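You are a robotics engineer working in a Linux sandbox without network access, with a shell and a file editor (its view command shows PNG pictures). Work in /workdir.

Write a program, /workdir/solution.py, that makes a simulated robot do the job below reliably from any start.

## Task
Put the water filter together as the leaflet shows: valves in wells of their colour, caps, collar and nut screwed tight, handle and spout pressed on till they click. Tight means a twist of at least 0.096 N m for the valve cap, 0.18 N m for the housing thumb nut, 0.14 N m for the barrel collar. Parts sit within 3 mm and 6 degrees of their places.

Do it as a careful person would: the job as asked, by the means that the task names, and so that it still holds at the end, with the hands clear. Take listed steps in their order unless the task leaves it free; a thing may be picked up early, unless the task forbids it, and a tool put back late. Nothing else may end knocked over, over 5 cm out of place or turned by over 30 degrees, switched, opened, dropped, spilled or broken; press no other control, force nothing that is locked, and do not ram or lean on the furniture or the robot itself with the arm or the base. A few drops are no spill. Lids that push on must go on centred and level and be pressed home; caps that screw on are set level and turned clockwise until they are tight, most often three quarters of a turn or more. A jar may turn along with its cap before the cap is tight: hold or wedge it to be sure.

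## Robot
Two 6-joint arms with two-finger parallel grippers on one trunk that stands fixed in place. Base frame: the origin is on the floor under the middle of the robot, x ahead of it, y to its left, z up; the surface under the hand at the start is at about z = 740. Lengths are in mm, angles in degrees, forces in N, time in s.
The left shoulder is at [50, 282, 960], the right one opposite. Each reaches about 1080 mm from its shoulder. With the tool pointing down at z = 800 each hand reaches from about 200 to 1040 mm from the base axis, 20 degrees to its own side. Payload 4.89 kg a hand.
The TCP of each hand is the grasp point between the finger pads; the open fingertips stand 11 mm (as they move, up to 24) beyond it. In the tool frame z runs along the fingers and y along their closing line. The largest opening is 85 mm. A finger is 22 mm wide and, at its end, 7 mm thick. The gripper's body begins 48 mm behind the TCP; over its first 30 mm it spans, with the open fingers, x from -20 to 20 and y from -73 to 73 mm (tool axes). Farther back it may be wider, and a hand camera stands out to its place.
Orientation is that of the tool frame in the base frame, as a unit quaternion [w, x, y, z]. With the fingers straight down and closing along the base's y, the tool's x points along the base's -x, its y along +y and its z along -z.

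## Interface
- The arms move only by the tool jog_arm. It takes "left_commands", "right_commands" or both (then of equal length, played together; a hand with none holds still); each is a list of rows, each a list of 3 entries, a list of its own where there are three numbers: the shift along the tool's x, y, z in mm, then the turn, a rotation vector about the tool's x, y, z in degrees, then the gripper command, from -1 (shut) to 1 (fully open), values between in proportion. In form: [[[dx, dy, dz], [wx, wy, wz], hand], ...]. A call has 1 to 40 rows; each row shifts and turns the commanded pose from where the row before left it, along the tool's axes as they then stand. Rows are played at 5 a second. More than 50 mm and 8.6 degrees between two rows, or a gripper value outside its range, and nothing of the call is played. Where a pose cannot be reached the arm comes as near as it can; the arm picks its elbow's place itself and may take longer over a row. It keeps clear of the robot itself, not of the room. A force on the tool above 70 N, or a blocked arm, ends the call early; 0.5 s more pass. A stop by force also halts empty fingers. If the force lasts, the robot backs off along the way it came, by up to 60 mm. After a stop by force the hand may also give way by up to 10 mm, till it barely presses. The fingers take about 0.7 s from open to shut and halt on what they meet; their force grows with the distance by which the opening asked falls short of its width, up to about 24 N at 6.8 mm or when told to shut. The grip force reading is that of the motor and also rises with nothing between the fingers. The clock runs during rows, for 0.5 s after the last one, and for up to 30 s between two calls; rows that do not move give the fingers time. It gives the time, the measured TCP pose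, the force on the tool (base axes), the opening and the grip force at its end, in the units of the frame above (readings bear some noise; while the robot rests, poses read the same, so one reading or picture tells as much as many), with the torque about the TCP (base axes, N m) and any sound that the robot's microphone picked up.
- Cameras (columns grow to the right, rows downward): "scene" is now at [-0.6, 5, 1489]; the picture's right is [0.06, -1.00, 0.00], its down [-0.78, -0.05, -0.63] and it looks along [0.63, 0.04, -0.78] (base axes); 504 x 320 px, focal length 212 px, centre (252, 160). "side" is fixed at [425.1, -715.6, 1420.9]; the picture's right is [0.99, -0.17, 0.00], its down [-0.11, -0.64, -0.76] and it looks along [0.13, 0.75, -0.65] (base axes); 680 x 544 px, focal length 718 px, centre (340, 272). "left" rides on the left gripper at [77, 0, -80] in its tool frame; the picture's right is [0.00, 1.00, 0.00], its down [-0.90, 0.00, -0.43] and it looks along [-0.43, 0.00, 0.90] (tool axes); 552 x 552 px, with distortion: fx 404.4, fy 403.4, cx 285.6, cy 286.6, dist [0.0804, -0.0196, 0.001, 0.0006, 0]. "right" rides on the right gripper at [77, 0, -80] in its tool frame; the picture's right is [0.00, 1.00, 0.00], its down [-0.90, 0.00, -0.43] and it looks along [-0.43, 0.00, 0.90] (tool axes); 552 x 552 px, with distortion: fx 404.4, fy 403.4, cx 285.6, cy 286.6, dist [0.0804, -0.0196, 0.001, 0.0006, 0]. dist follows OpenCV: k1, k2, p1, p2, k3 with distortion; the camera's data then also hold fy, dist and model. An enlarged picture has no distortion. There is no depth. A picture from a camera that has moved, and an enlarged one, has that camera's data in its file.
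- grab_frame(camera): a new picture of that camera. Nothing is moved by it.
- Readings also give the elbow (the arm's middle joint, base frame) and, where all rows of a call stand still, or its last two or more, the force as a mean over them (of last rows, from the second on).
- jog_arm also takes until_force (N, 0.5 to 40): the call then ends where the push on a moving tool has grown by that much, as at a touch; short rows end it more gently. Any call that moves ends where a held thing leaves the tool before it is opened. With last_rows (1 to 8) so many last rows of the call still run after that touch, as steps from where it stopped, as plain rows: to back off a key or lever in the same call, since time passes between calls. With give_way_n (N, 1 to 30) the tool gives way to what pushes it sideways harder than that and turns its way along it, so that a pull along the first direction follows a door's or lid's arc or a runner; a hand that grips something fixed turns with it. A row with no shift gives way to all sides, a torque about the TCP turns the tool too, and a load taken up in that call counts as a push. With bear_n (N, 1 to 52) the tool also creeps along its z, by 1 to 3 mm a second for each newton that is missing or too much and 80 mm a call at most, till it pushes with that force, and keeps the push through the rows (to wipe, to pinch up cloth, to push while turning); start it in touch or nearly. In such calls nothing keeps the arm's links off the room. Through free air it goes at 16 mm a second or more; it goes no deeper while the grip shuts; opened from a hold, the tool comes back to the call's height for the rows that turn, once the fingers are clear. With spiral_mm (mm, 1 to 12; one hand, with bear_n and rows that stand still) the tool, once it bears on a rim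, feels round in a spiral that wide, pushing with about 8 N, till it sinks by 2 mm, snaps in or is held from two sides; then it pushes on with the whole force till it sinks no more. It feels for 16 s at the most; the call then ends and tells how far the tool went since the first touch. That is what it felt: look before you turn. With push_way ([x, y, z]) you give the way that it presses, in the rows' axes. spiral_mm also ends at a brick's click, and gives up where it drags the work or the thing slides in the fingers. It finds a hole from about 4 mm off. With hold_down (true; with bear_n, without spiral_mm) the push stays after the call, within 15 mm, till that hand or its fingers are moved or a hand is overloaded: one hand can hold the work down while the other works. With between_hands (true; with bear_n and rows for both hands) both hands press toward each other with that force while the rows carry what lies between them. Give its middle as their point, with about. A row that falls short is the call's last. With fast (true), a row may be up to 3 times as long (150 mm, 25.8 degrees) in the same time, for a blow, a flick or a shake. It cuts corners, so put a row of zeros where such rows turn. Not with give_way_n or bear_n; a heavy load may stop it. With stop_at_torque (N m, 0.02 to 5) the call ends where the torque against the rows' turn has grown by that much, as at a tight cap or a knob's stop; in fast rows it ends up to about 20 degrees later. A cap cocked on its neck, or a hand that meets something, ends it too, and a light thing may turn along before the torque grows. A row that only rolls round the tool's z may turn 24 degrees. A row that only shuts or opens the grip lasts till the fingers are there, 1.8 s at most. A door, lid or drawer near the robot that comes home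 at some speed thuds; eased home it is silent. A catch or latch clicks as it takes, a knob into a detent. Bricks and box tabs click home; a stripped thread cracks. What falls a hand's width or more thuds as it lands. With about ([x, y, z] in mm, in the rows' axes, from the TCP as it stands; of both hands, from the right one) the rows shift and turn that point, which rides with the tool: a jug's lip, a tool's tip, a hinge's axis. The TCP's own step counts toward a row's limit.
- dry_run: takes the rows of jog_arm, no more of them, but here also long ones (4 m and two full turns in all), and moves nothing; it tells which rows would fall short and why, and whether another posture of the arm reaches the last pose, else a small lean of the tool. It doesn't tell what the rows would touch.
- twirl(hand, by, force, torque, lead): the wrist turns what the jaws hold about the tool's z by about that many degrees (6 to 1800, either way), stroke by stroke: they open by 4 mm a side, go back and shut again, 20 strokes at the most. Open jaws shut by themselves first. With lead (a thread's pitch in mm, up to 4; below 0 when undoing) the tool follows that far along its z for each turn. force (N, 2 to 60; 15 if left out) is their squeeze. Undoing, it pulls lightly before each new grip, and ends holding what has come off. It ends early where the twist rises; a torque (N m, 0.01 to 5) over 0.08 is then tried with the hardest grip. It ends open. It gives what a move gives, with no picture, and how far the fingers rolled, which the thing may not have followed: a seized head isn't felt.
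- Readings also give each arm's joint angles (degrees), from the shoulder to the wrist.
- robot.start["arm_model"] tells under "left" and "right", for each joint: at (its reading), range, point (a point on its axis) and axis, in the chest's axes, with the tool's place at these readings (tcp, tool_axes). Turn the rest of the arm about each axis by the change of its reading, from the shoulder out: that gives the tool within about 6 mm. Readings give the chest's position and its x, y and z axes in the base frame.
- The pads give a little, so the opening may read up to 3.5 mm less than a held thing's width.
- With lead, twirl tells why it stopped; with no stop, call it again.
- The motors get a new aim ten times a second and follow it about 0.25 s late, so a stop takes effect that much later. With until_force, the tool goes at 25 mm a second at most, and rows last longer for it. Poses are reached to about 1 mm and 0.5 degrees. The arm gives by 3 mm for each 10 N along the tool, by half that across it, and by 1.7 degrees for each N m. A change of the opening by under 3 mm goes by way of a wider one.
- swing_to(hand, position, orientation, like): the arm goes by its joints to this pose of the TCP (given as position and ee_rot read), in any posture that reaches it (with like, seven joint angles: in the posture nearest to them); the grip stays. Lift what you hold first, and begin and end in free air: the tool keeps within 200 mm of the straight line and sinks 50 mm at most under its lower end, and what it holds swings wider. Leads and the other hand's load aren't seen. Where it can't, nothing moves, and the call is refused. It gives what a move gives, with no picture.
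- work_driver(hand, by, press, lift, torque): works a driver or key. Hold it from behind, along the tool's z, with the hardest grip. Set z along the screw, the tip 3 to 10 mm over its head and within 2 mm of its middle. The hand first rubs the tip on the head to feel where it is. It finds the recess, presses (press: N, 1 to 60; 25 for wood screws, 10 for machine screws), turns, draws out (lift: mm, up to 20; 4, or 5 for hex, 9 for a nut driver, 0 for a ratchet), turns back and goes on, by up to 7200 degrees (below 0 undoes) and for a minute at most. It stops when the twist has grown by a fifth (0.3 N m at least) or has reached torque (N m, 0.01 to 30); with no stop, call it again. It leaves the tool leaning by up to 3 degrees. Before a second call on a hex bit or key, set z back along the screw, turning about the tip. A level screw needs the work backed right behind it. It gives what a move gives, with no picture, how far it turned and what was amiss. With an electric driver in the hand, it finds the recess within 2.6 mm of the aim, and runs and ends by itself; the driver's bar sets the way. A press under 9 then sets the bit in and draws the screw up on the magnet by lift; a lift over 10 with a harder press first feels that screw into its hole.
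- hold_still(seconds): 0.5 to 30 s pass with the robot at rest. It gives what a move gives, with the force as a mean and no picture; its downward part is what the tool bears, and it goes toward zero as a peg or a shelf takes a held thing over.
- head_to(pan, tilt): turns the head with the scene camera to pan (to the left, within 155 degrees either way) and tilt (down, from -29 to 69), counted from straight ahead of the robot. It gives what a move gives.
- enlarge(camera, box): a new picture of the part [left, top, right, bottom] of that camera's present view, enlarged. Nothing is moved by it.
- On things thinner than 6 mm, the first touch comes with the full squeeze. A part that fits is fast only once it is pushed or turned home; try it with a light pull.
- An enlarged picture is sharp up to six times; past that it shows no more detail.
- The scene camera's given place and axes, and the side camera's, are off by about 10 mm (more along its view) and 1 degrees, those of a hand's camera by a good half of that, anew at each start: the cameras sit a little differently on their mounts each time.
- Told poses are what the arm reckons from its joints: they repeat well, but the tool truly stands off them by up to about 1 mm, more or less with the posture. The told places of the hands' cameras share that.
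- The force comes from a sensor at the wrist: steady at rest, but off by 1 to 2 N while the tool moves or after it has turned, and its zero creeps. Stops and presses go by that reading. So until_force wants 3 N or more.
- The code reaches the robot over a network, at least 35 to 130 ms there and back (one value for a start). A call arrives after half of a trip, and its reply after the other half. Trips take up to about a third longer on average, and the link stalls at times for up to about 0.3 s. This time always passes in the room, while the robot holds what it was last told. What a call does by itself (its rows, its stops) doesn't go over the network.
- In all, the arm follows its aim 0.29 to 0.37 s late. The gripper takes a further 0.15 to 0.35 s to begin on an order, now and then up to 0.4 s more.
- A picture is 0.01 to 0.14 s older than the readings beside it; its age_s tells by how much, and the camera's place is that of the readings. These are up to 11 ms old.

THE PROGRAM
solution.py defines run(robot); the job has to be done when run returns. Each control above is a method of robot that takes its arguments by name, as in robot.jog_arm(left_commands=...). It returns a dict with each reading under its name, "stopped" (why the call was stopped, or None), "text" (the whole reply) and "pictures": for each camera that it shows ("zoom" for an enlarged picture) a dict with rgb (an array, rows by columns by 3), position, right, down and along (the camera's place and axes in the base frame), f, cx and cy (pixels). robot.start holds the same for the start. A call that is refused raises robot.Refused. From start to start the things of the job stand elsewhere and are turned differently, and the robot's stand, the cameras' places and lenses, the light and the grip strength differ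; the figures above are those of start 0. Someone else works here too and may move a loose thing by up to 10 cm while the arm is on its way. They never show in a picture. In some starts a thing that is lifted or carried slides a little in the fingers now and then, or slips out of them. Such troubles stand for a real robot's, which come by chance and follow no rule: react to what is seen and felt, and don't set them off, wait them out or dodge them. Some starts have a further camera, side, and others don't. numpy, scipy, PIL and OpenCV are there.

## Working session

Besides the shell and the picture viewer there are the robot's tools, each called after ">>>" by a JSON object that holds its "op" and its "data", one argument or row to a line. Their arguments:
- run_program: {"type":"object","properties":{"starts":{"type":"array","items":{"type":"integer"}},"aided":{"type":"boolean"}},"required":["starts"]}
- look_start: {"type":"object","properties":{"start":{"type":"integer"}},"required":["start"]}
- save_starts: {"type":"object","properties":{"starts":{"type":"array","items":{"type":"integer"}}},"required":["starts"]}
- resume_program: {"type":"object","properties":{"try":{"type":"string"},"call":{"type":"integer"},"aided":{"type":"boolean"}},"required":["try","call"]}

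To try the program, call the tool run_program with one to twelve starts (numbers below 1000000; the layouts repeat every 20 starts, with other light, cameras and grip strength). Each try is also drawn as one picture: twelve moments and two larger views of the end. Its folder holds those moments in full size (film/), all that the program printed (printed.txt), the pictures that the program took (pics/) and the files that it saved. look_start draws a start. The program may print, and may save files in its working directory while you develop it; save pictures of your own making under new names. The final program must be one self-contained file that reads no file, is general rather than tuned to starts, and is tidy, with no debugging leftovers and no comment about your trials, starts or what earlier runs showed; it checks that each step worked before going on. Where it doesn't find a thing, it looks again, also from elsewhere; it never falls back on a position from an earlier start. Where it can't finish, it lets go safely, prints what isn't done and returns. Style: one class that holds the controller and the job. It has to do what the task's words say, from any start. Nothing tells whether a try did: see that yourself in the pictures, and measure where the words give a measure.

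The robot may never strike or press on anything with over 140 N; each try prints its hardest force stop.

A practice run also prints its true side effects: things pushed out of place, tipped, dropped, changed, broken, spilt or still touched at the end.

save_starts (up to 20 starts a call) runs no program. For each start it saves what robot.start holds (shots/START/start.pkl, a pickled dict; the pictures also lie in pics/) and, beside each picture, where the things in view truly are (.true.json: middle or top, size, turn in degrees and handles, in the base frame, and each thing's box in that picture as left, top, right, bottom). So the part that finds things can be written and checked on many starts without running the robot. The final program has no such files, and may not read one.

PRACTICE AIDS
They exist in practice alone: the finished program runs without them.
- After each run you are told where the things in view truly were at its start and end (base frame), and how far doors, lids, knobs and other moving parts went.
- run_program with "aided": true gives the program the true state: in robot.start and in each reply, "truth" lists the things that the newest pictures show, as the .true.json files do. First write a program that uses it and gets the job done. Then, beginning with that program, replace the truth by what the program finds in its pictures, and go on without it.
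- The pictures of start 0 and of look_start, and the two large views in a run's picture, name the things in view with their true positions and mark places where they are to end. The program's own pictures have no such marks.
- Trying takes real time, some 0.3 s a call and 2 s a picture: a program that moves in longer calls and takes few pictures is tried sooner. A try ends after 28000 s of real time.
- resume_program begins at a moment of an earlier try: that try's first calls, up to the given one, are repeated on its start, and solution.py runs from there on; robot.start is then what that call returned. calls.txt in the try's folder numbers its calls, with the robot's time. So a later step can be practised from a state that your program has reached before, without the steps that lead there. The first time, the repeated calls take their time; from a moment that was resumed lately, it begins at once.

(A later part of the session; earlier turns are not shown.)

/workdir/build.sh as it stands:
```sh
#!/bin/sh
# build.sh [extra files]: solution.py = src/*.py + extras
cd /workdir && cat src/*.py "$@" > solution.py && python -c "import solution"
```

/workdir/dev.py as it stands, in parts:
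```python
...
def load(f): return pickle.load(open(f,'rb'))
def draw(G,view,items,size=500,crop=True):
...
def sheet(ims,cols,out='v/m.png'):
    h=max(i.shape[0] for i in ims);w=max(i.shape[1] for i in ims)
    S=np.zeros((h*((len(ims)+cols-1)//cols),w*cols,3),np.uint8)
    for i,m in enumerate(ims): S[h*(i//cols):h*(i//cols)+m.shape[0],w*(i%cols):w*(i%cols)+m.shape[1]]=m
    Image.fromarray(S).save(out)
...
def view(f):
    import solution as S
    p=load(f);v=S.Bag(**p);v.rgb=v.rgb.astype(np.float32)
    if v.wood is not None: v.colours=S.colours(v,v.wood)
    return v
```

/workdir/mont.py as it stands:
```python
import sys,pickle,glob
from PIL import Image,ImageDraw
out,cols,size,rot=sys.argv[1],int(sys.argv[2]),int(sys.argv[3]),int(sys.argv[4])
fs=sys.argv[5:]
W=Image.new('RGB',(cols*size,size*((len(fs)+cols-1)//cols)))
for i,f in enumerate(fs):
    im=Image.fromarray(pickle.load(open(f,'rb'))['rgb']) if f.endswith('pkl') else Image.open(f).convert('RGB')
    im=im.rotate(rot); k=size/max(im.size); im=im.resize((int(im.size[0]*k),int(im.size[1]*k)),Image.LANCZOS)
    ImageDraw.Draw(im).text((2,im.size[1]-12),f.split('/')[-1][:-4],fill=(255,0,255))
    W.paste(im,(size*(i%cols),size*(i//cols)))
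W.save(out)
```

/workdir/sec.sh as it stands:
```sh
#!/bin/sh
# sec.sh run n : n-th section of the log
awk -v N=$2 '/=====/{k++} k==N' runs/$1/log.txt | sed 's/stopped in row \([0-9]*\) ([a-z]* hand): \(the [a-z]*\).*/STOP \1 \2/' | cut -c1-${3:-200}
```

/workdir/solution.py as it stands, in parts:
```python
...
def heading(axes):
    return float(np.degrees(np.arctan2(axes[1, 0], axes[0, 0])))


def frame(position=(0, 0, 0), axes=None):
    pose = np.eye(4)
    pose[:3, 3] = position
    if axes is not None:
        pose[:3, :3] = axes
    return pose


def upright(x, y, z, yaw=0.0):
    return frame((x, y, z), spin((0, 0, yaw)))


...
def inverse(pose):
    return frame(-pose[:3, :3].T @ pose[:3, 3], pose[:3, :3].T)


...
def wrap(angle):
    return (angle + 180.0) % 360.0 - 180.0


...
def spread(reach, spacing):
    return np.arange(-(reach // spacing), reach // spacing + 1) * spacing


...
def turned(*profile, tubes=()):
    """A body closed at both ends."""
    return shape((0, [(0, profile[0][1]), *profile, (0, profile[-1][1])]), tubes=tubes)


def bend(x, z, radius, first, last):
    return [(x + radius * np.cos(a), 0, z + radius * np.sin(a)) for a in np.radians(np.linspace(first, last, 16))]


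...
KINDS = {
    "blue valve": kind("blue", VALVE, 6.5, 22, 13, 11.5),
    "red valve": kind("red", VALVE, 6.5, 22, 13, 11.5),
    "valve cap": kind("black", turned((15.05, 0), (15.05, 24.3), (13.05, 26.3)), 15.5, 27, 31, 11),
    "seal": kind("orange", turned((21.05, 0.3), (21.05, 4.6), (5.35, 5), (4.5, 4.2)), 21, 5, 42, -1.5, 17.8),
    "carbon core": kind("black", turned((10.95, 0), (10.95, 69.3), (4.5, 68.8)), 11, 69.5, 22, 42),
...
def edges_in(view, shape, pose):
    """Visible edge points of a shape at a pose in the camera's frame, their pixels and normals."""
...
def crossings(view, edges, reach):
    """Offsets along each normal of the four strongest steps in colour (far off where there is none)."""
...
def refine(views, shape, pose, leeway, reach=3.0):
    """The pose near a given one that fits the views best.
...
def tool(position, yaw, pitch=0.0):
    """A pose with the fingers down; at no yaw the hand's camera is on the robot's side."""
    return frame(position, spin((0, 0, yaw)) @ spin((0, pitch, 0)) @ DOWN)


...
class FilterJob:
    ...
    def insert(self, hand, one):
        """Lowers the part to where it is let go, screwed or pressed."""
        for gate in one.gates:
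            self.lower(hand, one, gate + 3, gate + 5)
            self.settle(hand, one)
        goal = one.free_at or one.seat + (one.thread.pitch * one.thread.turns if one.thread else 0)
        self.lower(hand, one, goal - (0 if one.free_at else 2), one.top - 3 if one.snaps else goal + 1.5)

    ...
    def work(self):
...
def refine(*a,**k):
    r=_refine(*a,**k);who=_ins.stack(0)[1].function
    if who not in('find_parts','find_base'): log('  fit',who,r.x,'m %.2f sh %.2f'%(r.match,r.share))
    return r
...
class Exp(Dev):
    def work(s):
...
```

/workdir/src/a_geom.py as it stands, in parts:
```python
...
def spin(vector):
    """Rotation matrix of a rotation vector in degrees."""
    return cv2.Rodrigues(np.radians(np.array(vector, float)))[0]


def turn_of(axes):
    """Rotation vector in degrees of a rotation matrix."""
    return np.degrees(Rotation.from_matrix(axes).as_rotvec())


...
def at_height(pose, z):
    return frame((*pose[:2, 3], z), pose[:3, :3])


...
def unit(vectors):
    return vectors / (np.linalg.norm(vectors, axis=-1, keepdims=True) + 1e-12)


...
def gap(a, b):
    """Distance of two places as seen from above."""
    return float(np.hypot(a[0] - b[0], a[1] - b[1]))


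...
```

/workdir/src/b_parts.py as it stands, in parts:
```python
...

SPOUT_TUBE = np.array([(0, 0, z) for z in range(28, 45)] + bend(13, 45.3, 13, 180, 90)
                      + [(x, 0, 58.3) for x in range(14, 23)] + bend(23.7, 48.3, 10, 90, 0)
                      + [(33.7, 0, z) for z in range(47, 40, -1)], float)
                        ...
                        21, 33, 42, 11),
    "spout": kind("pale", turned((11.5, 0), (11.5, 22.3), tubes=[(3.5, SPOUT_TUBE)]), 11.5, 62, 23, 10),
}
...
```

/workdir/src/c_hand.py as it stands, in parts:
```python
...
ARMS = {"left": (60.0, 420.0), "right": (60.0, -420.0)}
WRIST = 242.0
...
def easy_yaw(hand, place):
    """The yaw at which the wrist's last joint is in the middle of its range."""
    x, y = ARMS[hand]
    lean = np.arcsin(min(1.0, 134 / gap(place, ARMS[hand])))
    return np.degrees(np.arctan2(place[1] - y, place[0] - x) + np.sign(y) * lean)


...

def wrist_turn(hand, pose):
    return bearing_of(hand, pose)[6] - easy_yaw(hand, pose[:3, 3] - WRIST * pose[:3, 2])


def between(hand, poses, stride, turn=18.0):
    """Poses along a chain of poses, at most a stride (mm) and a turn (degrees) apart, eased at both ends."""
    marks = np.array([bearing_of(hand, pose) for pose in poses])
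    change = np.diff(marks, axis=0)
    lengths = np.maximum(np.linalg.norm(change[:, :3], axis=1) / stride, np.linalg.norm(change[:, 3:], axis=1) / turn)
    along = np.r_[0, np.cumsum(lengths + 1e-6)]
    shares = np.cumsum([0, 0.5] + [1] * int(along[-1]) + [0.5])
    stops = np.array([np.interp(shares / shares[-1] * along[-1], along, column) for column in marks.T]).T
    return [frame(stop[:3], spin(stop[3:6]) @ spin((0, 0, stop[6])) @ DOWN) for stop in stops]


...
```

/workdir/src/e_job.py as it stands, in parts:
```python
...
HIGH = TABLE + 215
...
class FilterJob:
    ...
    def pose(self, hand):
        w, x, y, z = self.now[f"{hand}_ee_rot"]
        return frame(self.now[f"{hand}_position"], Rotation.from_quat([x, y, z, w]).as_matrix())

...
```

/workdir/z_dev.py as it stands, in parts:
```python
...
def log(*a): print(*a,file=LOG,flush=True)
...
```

```bash
cd /workdir; ./sec.sh 011_start109 14 190 | head -22; ./sec.sh 011_start110 4 330 | head -8; ./sec.sh 011_start106 3 170 | tail -19
```

```text
===== spout nipple
#398 817.3 r move<travel<pick 7 [367.1 119.9 955.1]  F [0.6, -1.3, -0.4] T [0.13, 0.1, 0.0] w 85.1 0.1 j6 38.6 
  pic 70 pick
#400 819.1 r move<pick<fetch 5 [366.7 119.1 850.5]  F [0.4, -0.8, 0.5] T [0.06, 0.1, -0.01] w 39.0 0.0 j6 38.6 
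  pic 71 pick
  fit pick [-0.26 -1.25 -0.    0.    0.   -1.93] m 0.46 sh 1.00
#402 823.5 r move<pick<fetch 18 [366.  117.8 774.5]  F [-0.3, 0.2, -0.6] T [-0.02, -0.01, -0.01] w 39.0 0.0 j6 38.6 
#403 824.8 r grip<pick<fetch 1 [366.1 117.8 774.4]  F [-0.3, 0.0, -0.6] T [0.02, -0.03, 0.0] w 22.7 31.7 j6 38.1 
#404 826.5 r move<pick<fetch 5 [366.1 117.8 799.1] L[-291.7 -152.4   -1.3] F [0.2, 0.1, -0.9] T [-0.01, 0.03, -0.02] w 22.7 31.8 j6 38.1 
#405 831.5 r move<travel<offer 21 [118.48  -2.31 100.4 ] L[-9.  -2.8 40. ] F [-0.4, 2.6, -1.1] T [-0.24, -0.13, 0.04] w 22.7 31.6 j6 -88.2 
  pic 72 offer
  fit measure_hold [-2.46 -0.66  4.16 -0.   -0.    3.87] m 0.43 sh 0.46
  fit measure_hold [-0.28 -0.51  0.19 -0.   -1.6   3.17] m 0.43 sh 0.42
  fit measure_hold [ 0.18 -0.34 -1.11 -0.   -2.78  2.37] m 0.45 sh 0.39
  fit offer [ 0.08  0.13 -0.    0.    0.   -0.  ] m 0.63 sh 1.00
#407 833.0 r move<offer 3 [129.54   0.    90.  ] L[-0.1 -0.3 25.4] F [-0.7, 2.6, -1.6] T [-0.22, -0.18, 0.01] w 22.7 31.5 j6 -93.0 
#408 834.2 r sink<lower<insert 3 [129.84  -0.09  85.1 ] L[ 0.2 -0.3 20.5] F [0.0, 0.3, 0.0] T [-0.06, 0.01, 0.01] w 22.7 31.9 j6 -92.9 
#409 835.1 r settle<insert 1 [129.84  -0.09  85.1 ] L[ 0.2 -0.3 20.5] F [0.1, 0.2, 0.1] T [-0.04, 0.02, 0.02] w 22.7 31.8 j6 -92.9 
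#410 836.0 r settle<insert 1 [129.51   0.8   85.1 ] L[-0.1  0.5 20.5] F [0.0, 0.0, 0.2] T [-0.02, 0.0, 0.01] w 22.7 32.0 j6 -93.0 
#411 836.9 r settle<insert 1 [129.64   0.    85.  ] L[-0.1 -0.3 20.4] F [-0.2, 0.2, 0.3] T [-0.03, -0.02, 0.01] w 22.7 31.6 j6 -92.9 
#412 839.1 r sink<lower<insert 14 [128.83   0.18  77.  ] L[-0.9 -0.1 12.4] F [0.2, 0.5, -0.3] T [0.11, -0.01, 0.01] w 22.7 32.0 j6 -92.9 STOP 8 the force
#413 841.8 r sink<press 10 [128.73   0.27  65.9 ] L[-1.1  0.   1.3] F [0.3, 3.7, 3.1] T [0.07, 0.06, 0.01] w 22.7 32.1 j6 -93.0 
===== valve cap red well
#128 258.0 l move<travel<pick 11 [265.  323.7 954.5]  F [0.4, -1.0, 2.3] T [0.13, 0.04, 0.06] w 85.3 0.1 j6 58.9 
  pic 30 pick
#130 259.6 l move<pick<fetch 6 [263.5 322.4 848.9]  F [0.3, -0.6, 2.4] T [0.06, 0.05, 0.06] w 47.2 0.1 j6 59.3 
MISHAP the left hand did not get to its place (None)
#131 260.9 l grip<let_go 1 [263.4 322.4 848.9]  F [0.0, -1.3, 2.6] T [0.16, 0.0, 0.08] w 61.2 0.1 j6 59.3 
#132 262.8 l move<let_go 6 [263.5 322.3 964.5]  F [-0.3, -1.1, 1.8] T [0.13, -0.04, 0.04] w 61.2 0.1 j6 59.3 
#133 266.5 l move<soar<sweep 15 [ 700.3  371.6 1089.6]  F [-0.2, -2.8, 6.0] T [0.31, -0.24, 0.03] w 85.3 0.1 j6 -6.5 
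#110 227.5 l screw 6 [ 0.21 -0.56 61.8 ]  F [-1.0, -2.1, 0.7] T [-0.03, 0.07, -0.02] w 30.4 36.5 j6 164.9 
#111 229.7 l stroke<screw 7 [ 0.08 -0.6  61.4 ]  F [-2.6, -6.0, -1.5] T [0.23, 0.11, -0.05] w 30.4 37.2 j6 91.6 
#112 233.2 l screw 6 [ 0.08 -0.6  61.6 ]  F [-2.2, -2.1, 0.0] T [-0.08, 0.0, -0.02] w 30.4 36.7 j6 165.1 
#113 235.4 l stroke<screw 7 [ 0.08 -0.83 60.9 ]  F [-3.4, -4.9, 1.2] T [0.27, -0.07, -0.05] w 30.4 36.9 j6 92.1 
#114 239.7 l screw 6 [ 0.12 -0.74 61.1 ]  F [-1.5, -2.3, 0.3] T [-0.07, 0.01, -0.04] w 29.9 36.6 j6 164.5 
#115 241.8 l stroke<screw 7 [ 0.17 -0.87 60.7 ]  F [-3.3, -5.3, 0.8] T [0.3, -0.01, -0.03] w 29.9 37.2 j6 91.3 
#116 245.6 l screw 6 [ 0.17 -0.65 59.9 ]  F [-2.1, -2.9, 0.6] T [-0.06, 0.02, -0.03] w 30.4 36.6 j6 165.0 
#117 247.1 l stroke<screw 4 [ 0.21 -0.78 59.9 ]  F [-2.5, -3.5, -0.2] T [-0.11, -0.04, 0.03] w 30.4 37.0 j6 150.9 
#118 249.3 l screw 4 [-0.44  0.41 60.7 ]  F [-0.3, -0.2, 0.1] T [0.04, -0.06, 0.01] w 42.3 0.1 j6 164.8 
#119 251.1 l screw 3 [ 0.12 -0.74 61.2 ]  F [-2.0, -2.6, 0.8] T [-0.02, 0.03, 0.04] w 29.9 36.5 j6 164.9 
#120 257.0 l stroke<screw 24 [ 0.26 -0.91 60.9 ]  F [-0.4, -1.7, -0.4] T [0.15, -0.02, -0.01] w 29.9 37.2 j6 121.9 STOP 19 the torque
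#121 259.2 l screw 5 [ 0.21 -0.78 60.2 ]  F [-0.2, 0.1, 0.2] T [-0.01, -0.02, 0.0] w 42.0 0.0 j6 157.8 
#122 260.9 l screw 3 [ 0.21 -0.56 60.3 ]  F [0.4, 0.3, 0.4] T [0.05, -0.03, -0.01] w 29.9 37.2 j6 157.8 
#123 262.3 l stroke<screw 20 [ 0.48 -0.46 60.2 ]  F [0.6, 0.5, 0.3] T [-0.06, 0.0, -0.18] w 29.9 36.9 j6 155.9 STOP 4 the torque
#124 263.8 l grip<let_go 1 [594.   75.4 800.2]  F [0.0, 0.3, 0.0] T [-0.02, -0.01, -0.01] w 44.1 0.1 j6 156.0 
#125 266.2 l move<let_go 8 [594.1  75.1 965. ]  F [0.3, 0.4, -0.5] T [-0.06, 0.05, -0.02] w 44.1 0.0 j6 156.0 
  pic 29 inspect
  fit inspect [-0.43 -0.47 -0.   -0.   -0.   -0.29] m 0.83 sh 1.00
  fit inspect [0.  0.  0.4 0.  0.  0. ] m 0.86 sh 1.00
```

```bash
cd /workdir && ./build.sh && ls runs/011*/*work.pkl; cat > /tmp/sp.py <<'EOF'
import sys;sys.path.insert(0,'/workdir')
from dev import *
import solution as S
G=vars(S);k=S.KINDS['spout'];ims=[]
for f in sorted(glob.glob('runs/011_start112/*work.pkl')):
    v=view(f)
    P=v.base@S.frame((127.15,0,30))
    r=S.refine([v],k.shape,P,(3,3,0,0,0,3));print(r.x,r.match)
    ims.append(draw(G,v,[(k.shape,S.inverse(v.pose)@r.pose)],520,True))
for f in ['runs/011_start109/071_pick.pkl','runs/011_start109/072_offer.pkl','runs/011_start112/072_offer.pkl']:
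    v=view(f)
    P=v.tool@v.held['pose'] if v.held else [t['pose'] for t in v.things if t['name']=='spout'][0]
    r=S.refine([v],k.shape,P,(3,3,0,0,0,3));print(r.x,r.match,S.heading(r.pose))
    ims.append(draw(G,v,[(k.shape,S.inverse(v.pose)@r.pose)],520,False))
sheet(ims,3)
EOF
python /tmp/sp.py
```

```text
runs/011_start106/084_work.pkl
runs/011_start106/085_work.pkl
runs/011_start106/086_work.pkl
runs/011_start109/074_work.pkl
runs/011_start109/075_work.pkl
runs/011_start109/076_work.pkl
runs/011_start112/074_work.pkl
runs/011_start112/075_work.pkl
runs/011_start112/076_work.pkl
[-1.23  0.12  0.   -0.    0.    0.32] 0.5692307692307692
[-0.3  -0.02  0.    0.   -0.    0.87] 0.6718266253869969
[-1.11  0.69  0.   -0.    0.    0.35] 0.6791277258566978
[-0.26 -1.25 -0.    0.    0.   -1.93] 0.46 175.435670770955
[ 0.38  0.41  0.   -0.   -0.   -2.64] 0.3 -94.66560168518804
[ 0.11  0.42  0.    0.   -0.   -0.1 ] 0.45390070921985815 -92.0941705497241
```

View /workdir/v/m.png

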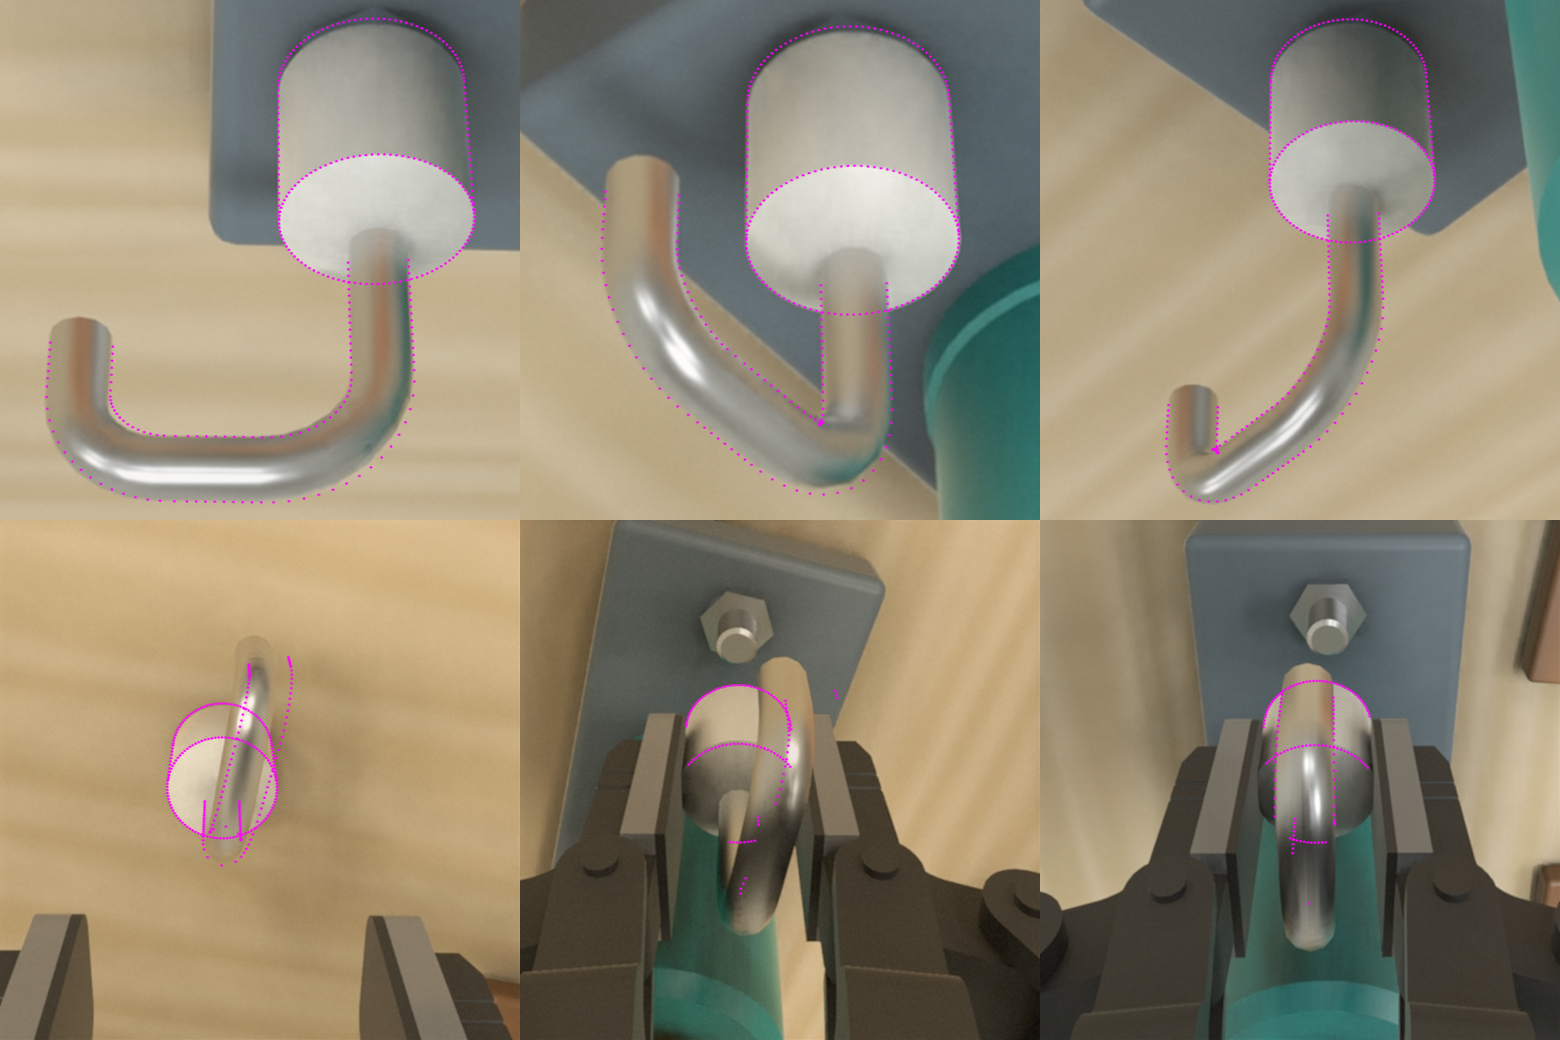

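```bash
cd /workdir && cat > /tmp/sf.py <<'EOF'
import sys;sys.path.insert(0,'/workdir')
from dev import *
import solution as S
from scipy.optimize import minimize
vs=[view(f) for f in sorted(glob.glob('runs/011_start*/*work.pkl'))]
def mk(p):
    r,z0,z1,t,R1,H,R2,X=p
    tube=np.array([(0,0,z) for z in np.linspace(26,H-R1-1,18)]+S.bend(R1,H-R1,R1,180,90)+[(x,0,H) for x in np.linspace(R1+1,X-R2-1,9)]+S.bend(X-R2,H-R2,R2,90,0)+[(X,0,z) for z in np.linspace(H-R2-1,40,8)],float)
    return S.turned((r,z0),(r,z1),tubes=[(t,tube)])
p=np.array([11.5,1,22.3,3.3,13,58.1,10,33.7])
P=[v.base@S.frame((127.15,0,30))@S.upright(0,0,0,9 if 3<=i<6 else 0) for i,v in enumerate(vs)]
for it in range(4):
    sh=mk(p)
    for g in range(3):
        r=S.refine(vs[3*g:3*g+3],sh,P[3*g],(2,2,0,0,0,2));
        for i in range(3*g,3*g+3): P[i]=S.refine([vs[i]],sh,r.pose,(1,1,0,0,0,0.5),1).pose
    def cost(p):
        sh=mk(p);c=[]
        for v,q in zip(vs,P):
            E=S.edges_in(v,sh,S.inverse(v.pose)@q);pl,pw=S.crossings(v,E,6);c.append((pw/(1+(pl/1.5)**2)).max(1).mean())
        return -np.mean(c)
    o=minimize(cost,p,method='Powell',options=dict(maxiter=1,xtol=.02),bounds=[(a-.8,a+.8) for a in p]);p=o.x;print(p,o.fun,[ (S.inverse(v.base)@q)[:2,3].round(1) for v,q in zip(vs,P)][6:])
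EOF
python /tmp/sf.py
```

```text
[11.5   1.05 22.29  3.42 13.79 58.12  9.21 33.86] -0.7685926702190639 [array([127.1,  -1.2]), array([127.2,  -0.3]), array([126.5,  -1.1])]
[11.5   1.07 22.3   3.43 14.19 58.15  9.02 33.88] -0.8069164056360771 [array([127.1,  -1.2]), array([127.2,  -0.3]), array([126.5,  -1.1])]
[11.5   1.06 22.3   3.43 14.24 58.15  8.94 33.9 ] -0.809331750345623 [array([127.1,  -1.2]), array([127.2,  -0.3]), array([126.5,  -1.1])]
[11.5   1.06 22.3   3.43 14.26 58.16  8.95 33.9 ] -0.8091049469411429 [array([127.1,  -1.2]), array([127.2,  -0.3]), array([126.5,  -1.1])]
```

```bash
cd /workdir && python - <<'EOF'
p='src/b_parts.py';s=open(p).read()
a=s.index('SPOUT_TUBE =');b=s.index('WELL =')
s=s[:a]+'''SPOUT_TUBE = np.array([(0, 0, z) for z in range(26, 44)] + bend(14, 44, 14, 180, 90)
                      + [(x, 0, 58) for x in range(15, 25)] + bend(25, 49, 9, 90, 0)
                      + [(34, 0, z) for z in range(48, 39, -1)], float)
'''+s[b:]
s=s.replace("turned((11.5, 0), (11.5, 22.3), tubes=[(3.5, SPOUT_TUBE)])","turned((11.5, 0.85), (11.5, 22.1), tubes=[(3.43, SPOUT_TUBE)])")
open(p,'w').write(s)
EOF
./build.sh; cat > /tmp/sp.py <<'EOF'
import sys;sys.path.insert(0,'/workdir')
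from dev import *
import solution as S
G=vars(S);k=S.KINDS['spout'];ims=[]
for f in ['runs/008_start0/072_offer.pkl','runs/011_start106/082_offer.pkl','runs/011_start109/072_offer.pkl','runs/011_start112/072_offer.pkl']:
    v=view(f);v.free[:]=1
    P=v.tool@v.held['pose']
    rs=[S.refine([v],k.shape,P@S.upright(0,0,0,y),(1,1,1,0,0,3),1.5) for y in S.spread(12,3)]
    print(*['%.1f:%.2f'%(S.wrap(S.heading(r.pose)-S.heading(P)),r.match) for r in rs]);r=max(rs,key=lambda r:r.match);print(r.x)
    ims.append(draw(G,v,[(k.shape,S.inverse(v.pose)@r.pose)],390,True))
for f,y0 in [('runs/011_start106/081_pick.pkl',-22),('runs/011_start109/071_pick.pkl',180),('runs/011_start112/071_pick.pkl',179)]:
    v=view(f);P=[t['pose'] for t in v.things if t['name']=='spout'][0]
    rs=[S.refine([v],k.shape,P@S.upright(0,0,0,y),(3,3,0,0,0,3),2) for y in S.spread(12,3)]
    print(*['%.1f:%.2f'%(S.wrap(S.heading(r.pose)-y0),r.match) for r in rs])
for f,y0 in [('runs/011_start106/083_inspect.pkl',-66),('runs/011_start109/073_inspect.pkl',-83),('runs/011_start112/073_inspect.pkl',-91)]:
    v=view(f);P=v.base@S.frame((127.15,0,30))
    rs=[S.refine([v],k.shape,P@S.upright(0,0,0,y),(1,1,1,0,0,3),2) for y in S.spread(12,3)]
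    print(*['%.1f:%.2f'%(S.wrap(S.heading(r.pose)-y0),r.match) for r in rs])
sheet(ims,4)
EOF
python /tmp/sp.py
```

```text
-12.0:0.38 -10.0:0.37 -7.1:0.38 -3.3:0.41 0.4:0.39 0.6:0.45 5.6:0.31 7.3:0.42 12.2:0.31
[ 0.77  0.23 -0.46  0.    0.   -2.44]
-12.3:0.44 -9.4:0.43 -6.7:0.42 -4.0:0.43 -0.0:0.61 0.0:0.61 5.0:0.43 8.8:0.41 11.4:0.41
[ 0.55  0.33  0.07  0.    0.   -0.  ]
-13.9:0.37 -9.9:0.34 -8.1:0.36 -5.1:0.35 -1.6:0.36 3.5:0.41 4.3:0.49 7.4:0.35 12.1:0.37
[ 0.46  0.44 -0.85  0.    0.   -1.69]
-11.8:0.40 -9.2:0.39 -5.9:0.38 -3.3:0.34 -0.1:0.53 3.2:0.41 6.2:0.38 8.5:0.36 12.0:0.40
[ 0.04 -0.02 -0.07  0.   -0.   -0.09]
-11.9:0.58 -10.7:0.52 -6.1:0.53 -3.9:0.52 0.2:0.73 0.2:0.73 5.2:0.56 8.2:0.51 12.3:0.54
-18.3:0.48 -14.2:0.48 -9.9:0.52 -8.0:0.51 -5.1:0.52 -3.1:0.53 0.1:0.65 2.1:0.51 7.0:0.52
-11.6:0.46 -8.1:0.48 -5.0:0.47 0.1:0.62 0.1:0.62 3.4:0.48 6.3:0.48 10.0:0.48 13.0:0.44
-12.1:0.59 -11.3:0.59 -7.3:0.54 0.0:0.81 0.0:0.82 3.3:0.61 6.0:0.58 10.1:0.57 13.1:0.60
-21.3:0.53 -18.0:0.48 -13.1:0.51 -9.9:0.52 -8.9:0.55 -6.5:0.51 -0.6:0.70 -0.5:0.70 3.1:0.58
-12.8:0.62 -9.5:0.60 -8.4:0.58 -0.9:0.78 -0.9:0.78 2.5:0.64 6.4:0.59 6.5:0.57 11.3:0.58
```

```bash
cd /workdir && python - <<'EOF'
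import pickle
s=pickle.load(open('shots/0/start.pkl','rb'))
m=s['arm_model']['right']
for k,v in m.items():
    if isinstance(v,list) and isinstance(v[0],dict):
        for j in v: print(j)
    else: print(k,v)
EOF
ls runs/011_start112/film; python mont.py v/m.png 3 520 0 runs/011_start112/film/*0[25].* runs/011_start110/film/*08.*
```

```text
at [8.7, 7.4, 0.0, 94.12, 101.47, 89.93, 8.67]
range [[-170.0, 170.0], [-95.0, 112.0], [0.0, 0.0], [2.0, 164.0], [-66.0, 273.0], [-170.0, 170.0], [-175.0, 175.0]]
point [[60.0, -420.0, 0.0], [39.1, -283.6, 0.0], [39.1, -283.6, 0.0], [113.0, -404.8, 421.5], [492.7, -346.7, 343.2], [473.5, -221.1, 343.2], [572.2, -205.9, 243.1]]
axis [[0.0, 0.0, 1.0], [-0.1513, 0.9885, 0.0], [0.0, 0.0, 0.0], [-0.1513, 0.9885, 0.0], [0.1513, -0.9885, 0.0], [-0.9885, -0.1513, 0.0009], [-0.0011, 0.001, -1.0]]
slides [False, False, False, False, False, False, False]
tcp [572.1, -205.7, 101.1]
tool_axes [[-1.0, -0.0005, 0.0011], [-0.0005, 1.0, 0.001], [-0.0011, 0.001, -1.0]]
00_0s.png
01_43s.png
02_83s.png
03_119s.png
04_156s.png
05_218s.png
06_272s.png
07_378s.png
08_469s.png
09_646s.png
10_756s.png
11_887s.pngTraceback (most recent call last):
  File "/workdir/mont.py", line 7, in <module>
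    im=Image.fromarray(pickle.load(open(f,'rb'))['rgb']) if f.endswith('pkl') else Image.open(f).convert('RGB')
                                                                                   ~~~~~~~~~~^^^
    fp = builtins.open(filename, "rb")
FileNotFoundError: [Errno 2] No such file or directory: 'runs/011_start112/film/*0[25].*'
```

View /workdir/runs/011_start112/film.png

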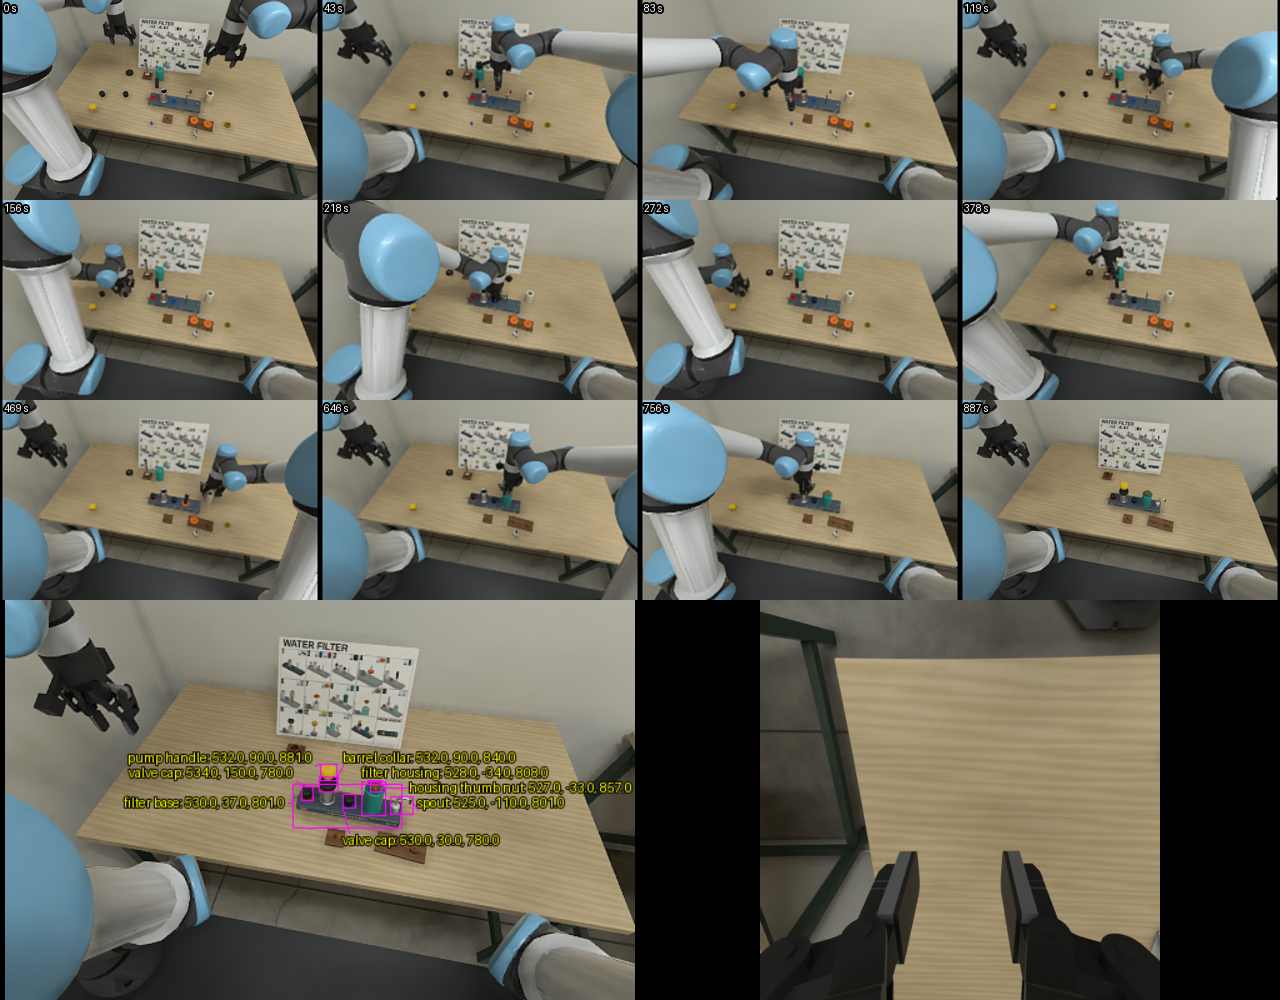

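```bash
cd /workdir && python - <<'EOF'
p='src/c_hand.py';s=open(p).read()
a=s.index('def wrist_turn');b=s.index('def between')
s=s[:a]+'''def wrist_joints(hand, pose):
    """Places of the wrist's three joints, from the hand inward."""
    last = pose[:3, 3] - WRIST * pose[:3, 2]
    across = spin((0, 0, easy_yaw(hand, last)))[:, 1]
    middle = last - 100 * unit(np.cross(pose[:3, 2], across))
    return np.array([last, middle, middle + 130 * np.sign(ARMS[hand][1]) * across])


def wrist_turn(hand, pose):
    """How far the wrist's last joint is from the middle of its range, counted anticlockwise from above."""
    last, middle, _ = wrist_joints(hand, pose)
    x, y, _ = (middle - last) @ pose[:3, :3]
    return np.degrees(np.arctan2(y, x))


'''+s[b:]
open(p,'w').write(s)
EOF
cat > z_exp.py <<'EOF'
class Exp(Dev):
    def dry(s,h,goal):
        way=between(h,[s.pose(h),at_height(goal,HIGH),goal],100,30)
        links=[inverse(a)@b for a,b in zip(way,way[1:])]
        return s.robot.dry_run(**{h+'_commands':[[l[:3,3].tolist(),turn_of(l[:3,:3]).tolist(),0] for l in links]})
    def work(s):
        r=s.dry('left',tool((400,322,774),0));log({k:v for k,v in r.items()})
        r=s.dry('left',tool((264,322,774),-48));log({k:v for k,v in r.items()})
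        for h,sg in(('left',1),('right',-1)):
          for x,y in((264,322),(290,322),(310,322),(240,220),(200,150),(200,0),(170,0),(300,420),(320,420),(280,520),(300,520),(250,600),(264,-322),(220,-400)):
            o=[]
            for u in(-150,-90,0,90,150):
                P=(x,sg*y,774);r=s.dry(h,tool(P,easy_yaw(h,P)+u));o.append(r['text'].replace('\n',' ')[:110])
            log(h,x,y,round(gap(P,ARMS[h])),o)
        rng=np.random.default_rng(0)
        for i in range(120):
            h='left';T=tool((rng.uniform(240,880),rng.uniform(-450,550),765),rng.uniform(-180,180),rng.choice([55,-40]))
            J=wrist_joints(h,T);log('T',T[:2,3].round(),T[:3,2].round(1),'span',round(np.linalg.norm(J[2]-(60,420,960))),'gap',round(gap(T[:3,3],ARMS[h])),round(gap(J[0],ARMS[h])),'minx',round(J[:,0].min()),'u',round(wrist_turn(h,T)),s.dry(h,T)['text'].replace('\n',' ')[:150])
JOB=Exp
EOF
./build.sh z_dev.py z_exp.py
```

```text
(no output)
```

>>> {"op": "run_program", "data": {
  "starts": [10],
  "aided": true
}}

```text
start 10: the program ran to its end; ended at 35 s after 262 calls; force stops 0; side effects: none; picture: runs/012_start10/film.png
truly, at the start (base frame, mm): filter base middle [530.0, 95.0, 801.0], turned -75.0 degrees; red valve middle [393.0, 74.0, 751.0], turned 22.0 degrees; blue valve middle [246.0, -28.0, 751.0], turned 147.0 degrees; seal middle [308.0, 21.0, 760.0], turned -79.0 degrees; seal middle [321.0, -48.0, 760.0], turned -79.0 degrees; carbon core middle [322.0, -145.0, 775.0], turned 165.0 degrees; ceramic element middle [393.0, -246.0, 775.0], turned 169.0 degrees; filter housing middle [621.0, -146.0, 782.0], turned -90.0 degrees; piston middle [390.0, 289.0, 806.0], turned -92.0 degrees; valve cap middle [321.0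, 506.0, 753.0], turned 50.0 degrees; valve cap middle [264.0, 323.0, 753.0], turned 16.0 degrees; housing thumb nut middle [529.0, -249.0, 747.0], turned 69.0 degrees; barrel collar middle [537.0, 428.0, 748.0], turned 52.0 degrees; pump handle middle [554.0, 302.0, 756.0], turned -110.0 degrees; spout middle [402.0, -124.0, 771.0], turned 135.0 degrees; piston stand middle [390.0, 289.0, 752.0], turned -92.0 degrees
truly, at the end (base frame, mm): filter base middle [530.0, 95.0, 801.0], turned -75.0 degrees; red valve middle [393.0, 74.0, 751.0], turned 22.0 degrees; blue valve middle [246.0, -28.0, 751.0], turned 147.0 degrees; seal middle [308.0, 21.0, 760.0], turned -79.0 degrees; seal middle [321.0, -48.0, 760.0], turned -79.0 degrees; carbon core middle [322.0, -145.0, 775.0], turned 165.0 degrees; ceramic element middle [393.0, -246.0, 775.0], turned 169.0 degrees; filter housing middle [621.0, -146.0, 782.0], turned -90.0 degrees; piston middle [390.0, 289.0, 806.0], turned -92.0 degrees; valve cap middle [321.0, 506.0, 753.0], turned 50.0 degrees; valve cap middle [264.0, 323.0, 753.0], turned 16.0 degrees; housing thumb nut middle [529.0, -249.0, 747.0], turned 69.0 degrees; barrel collar middle [537.0, 428.0, 748.0], turned 52.0 degrees; pump handle middle [554.0, 302.0, 756.0], turned -110.0 degrees; spout middle [402.0, -124.0, 771.0], turned 135.0 degrees; piston stand middle [390.0, 289.0, 752.0], turned -92.0 degrees
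done 0 0.0
```

```bash
cd /workdir && head -3 runs/012_start10/log.txt | cut -c1-900
```

```text
{'stopped': None, 'text': 'every row is in reach', 'every row is in reach': '', 'truth': [{'name': 'filter base', 'centre': [530.0, 95.0, 801.0], 'size': [308.0, 75.0, 123.0], 'yaw': -75.0, 'tilt': 0, 'foot_top_z': [740.0, 863.0]}, {'name': 'red valve', 'centre': [393.0, 74.0, 751.0], 'size': [13.0, 13.0, 22.0], 'yaw': 22.0, 'tilt': 0, 'foot_top_z': [740.0, 762.0]}, {'name': 'blue valve', 'centre': [246.0, -28.0, 751.0], 'size': [13.0, 13.0, 22.0], 'yaw': 147.0, 'tilt': 0, 'foot_top_z': [740.0, 762.0]}, {'name': 'seal', 'centre': [308.0, 21.0, 760.0], 'size': [42.0, 42.0, 5.0], 'yaw': -79.0, 'tilt': 0, 'foot_top_z': [758.0, 763.0]}, {'name': 'seal', 'centre': [321.0, -48.0, 760.0], 'size': [42.0, 42.0, 5.0], 'yaw': -79.0, 'tilt': 0, 'foot_top_z': [758.0, 763.0]}, {'name': 'carbon core', 'centre': [322.0, -145.0, 775.0], 'size': [22.0, 22.0, 70.0], 'yaw': 165.0, 'tilt': 0, 'foot_top_z': [
{'stopped': None, 'text': "left hand would fall short: row 5, 6 (row 5: the arm would meet the robot's body; short by 29.0 mm and 0.0 degrees; another posture of the arm reaches the last pose)", 'left hand would fall short': "row 5, 6 (row 5: the arm would meet the robot's body; short by 29.0 mm and 0.0 degrees; another posture of the arm reaches the last pose)", 'truth': [{'name': 'filter base', 'centre': [530.0, 95.0, 801.0], 'size': [308.0, 75.0, 123.0], 'yaw': -75.0, 'tilt': 0, 'foot_top_z': [740.0, 863.0]}, {'name': 'red valve', 'centre': [393.0, 74.0, 751.0], 'size': [13.0, 13.0, 22.0], 'yaw': 22.0, 'tilt': 0, 'foot_top_z': [740.0, 762.0]}, {'name': 'blue valve', 'centre': [246.0, -28.0, 751.0], 'size': [13.0, 13.0, 22.0], 'yaw': 147.0, 'tilt': 0, 'foot_top_z': [740.0, 762.0]}, {'name':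 'seal', 'centre': [308.0, 21.0, 760.0], 'size': [42.0, 42.0, 5.0], 'yaw': -79.0, 'tilt': 0, 'foo
left 264 322 226 ["left hand would fall short: row 7, 8 (row 7: the arm would meet the robot's body; short by 29.0 mm and 0.0 deg", "left hand would fall short: row 5, 6 (row 5: the arm would meet the robot's body; short by 29.0 mm and 0.0 deg", "left hand would fall short: row 5, 6 (row 5: the arm would meet the robot's body; short by 55.0 mm and 0.0 deg", "left hand would fall short: row 6, 7 (row 6: the arm would meet the robot's body; short by 32.0 mm and 0.0 deg", "left hand would fall short: row 8, 9 (row 8: the arm would meet the robot's body; short by 29.0 mm and 0.0 deg"]
```

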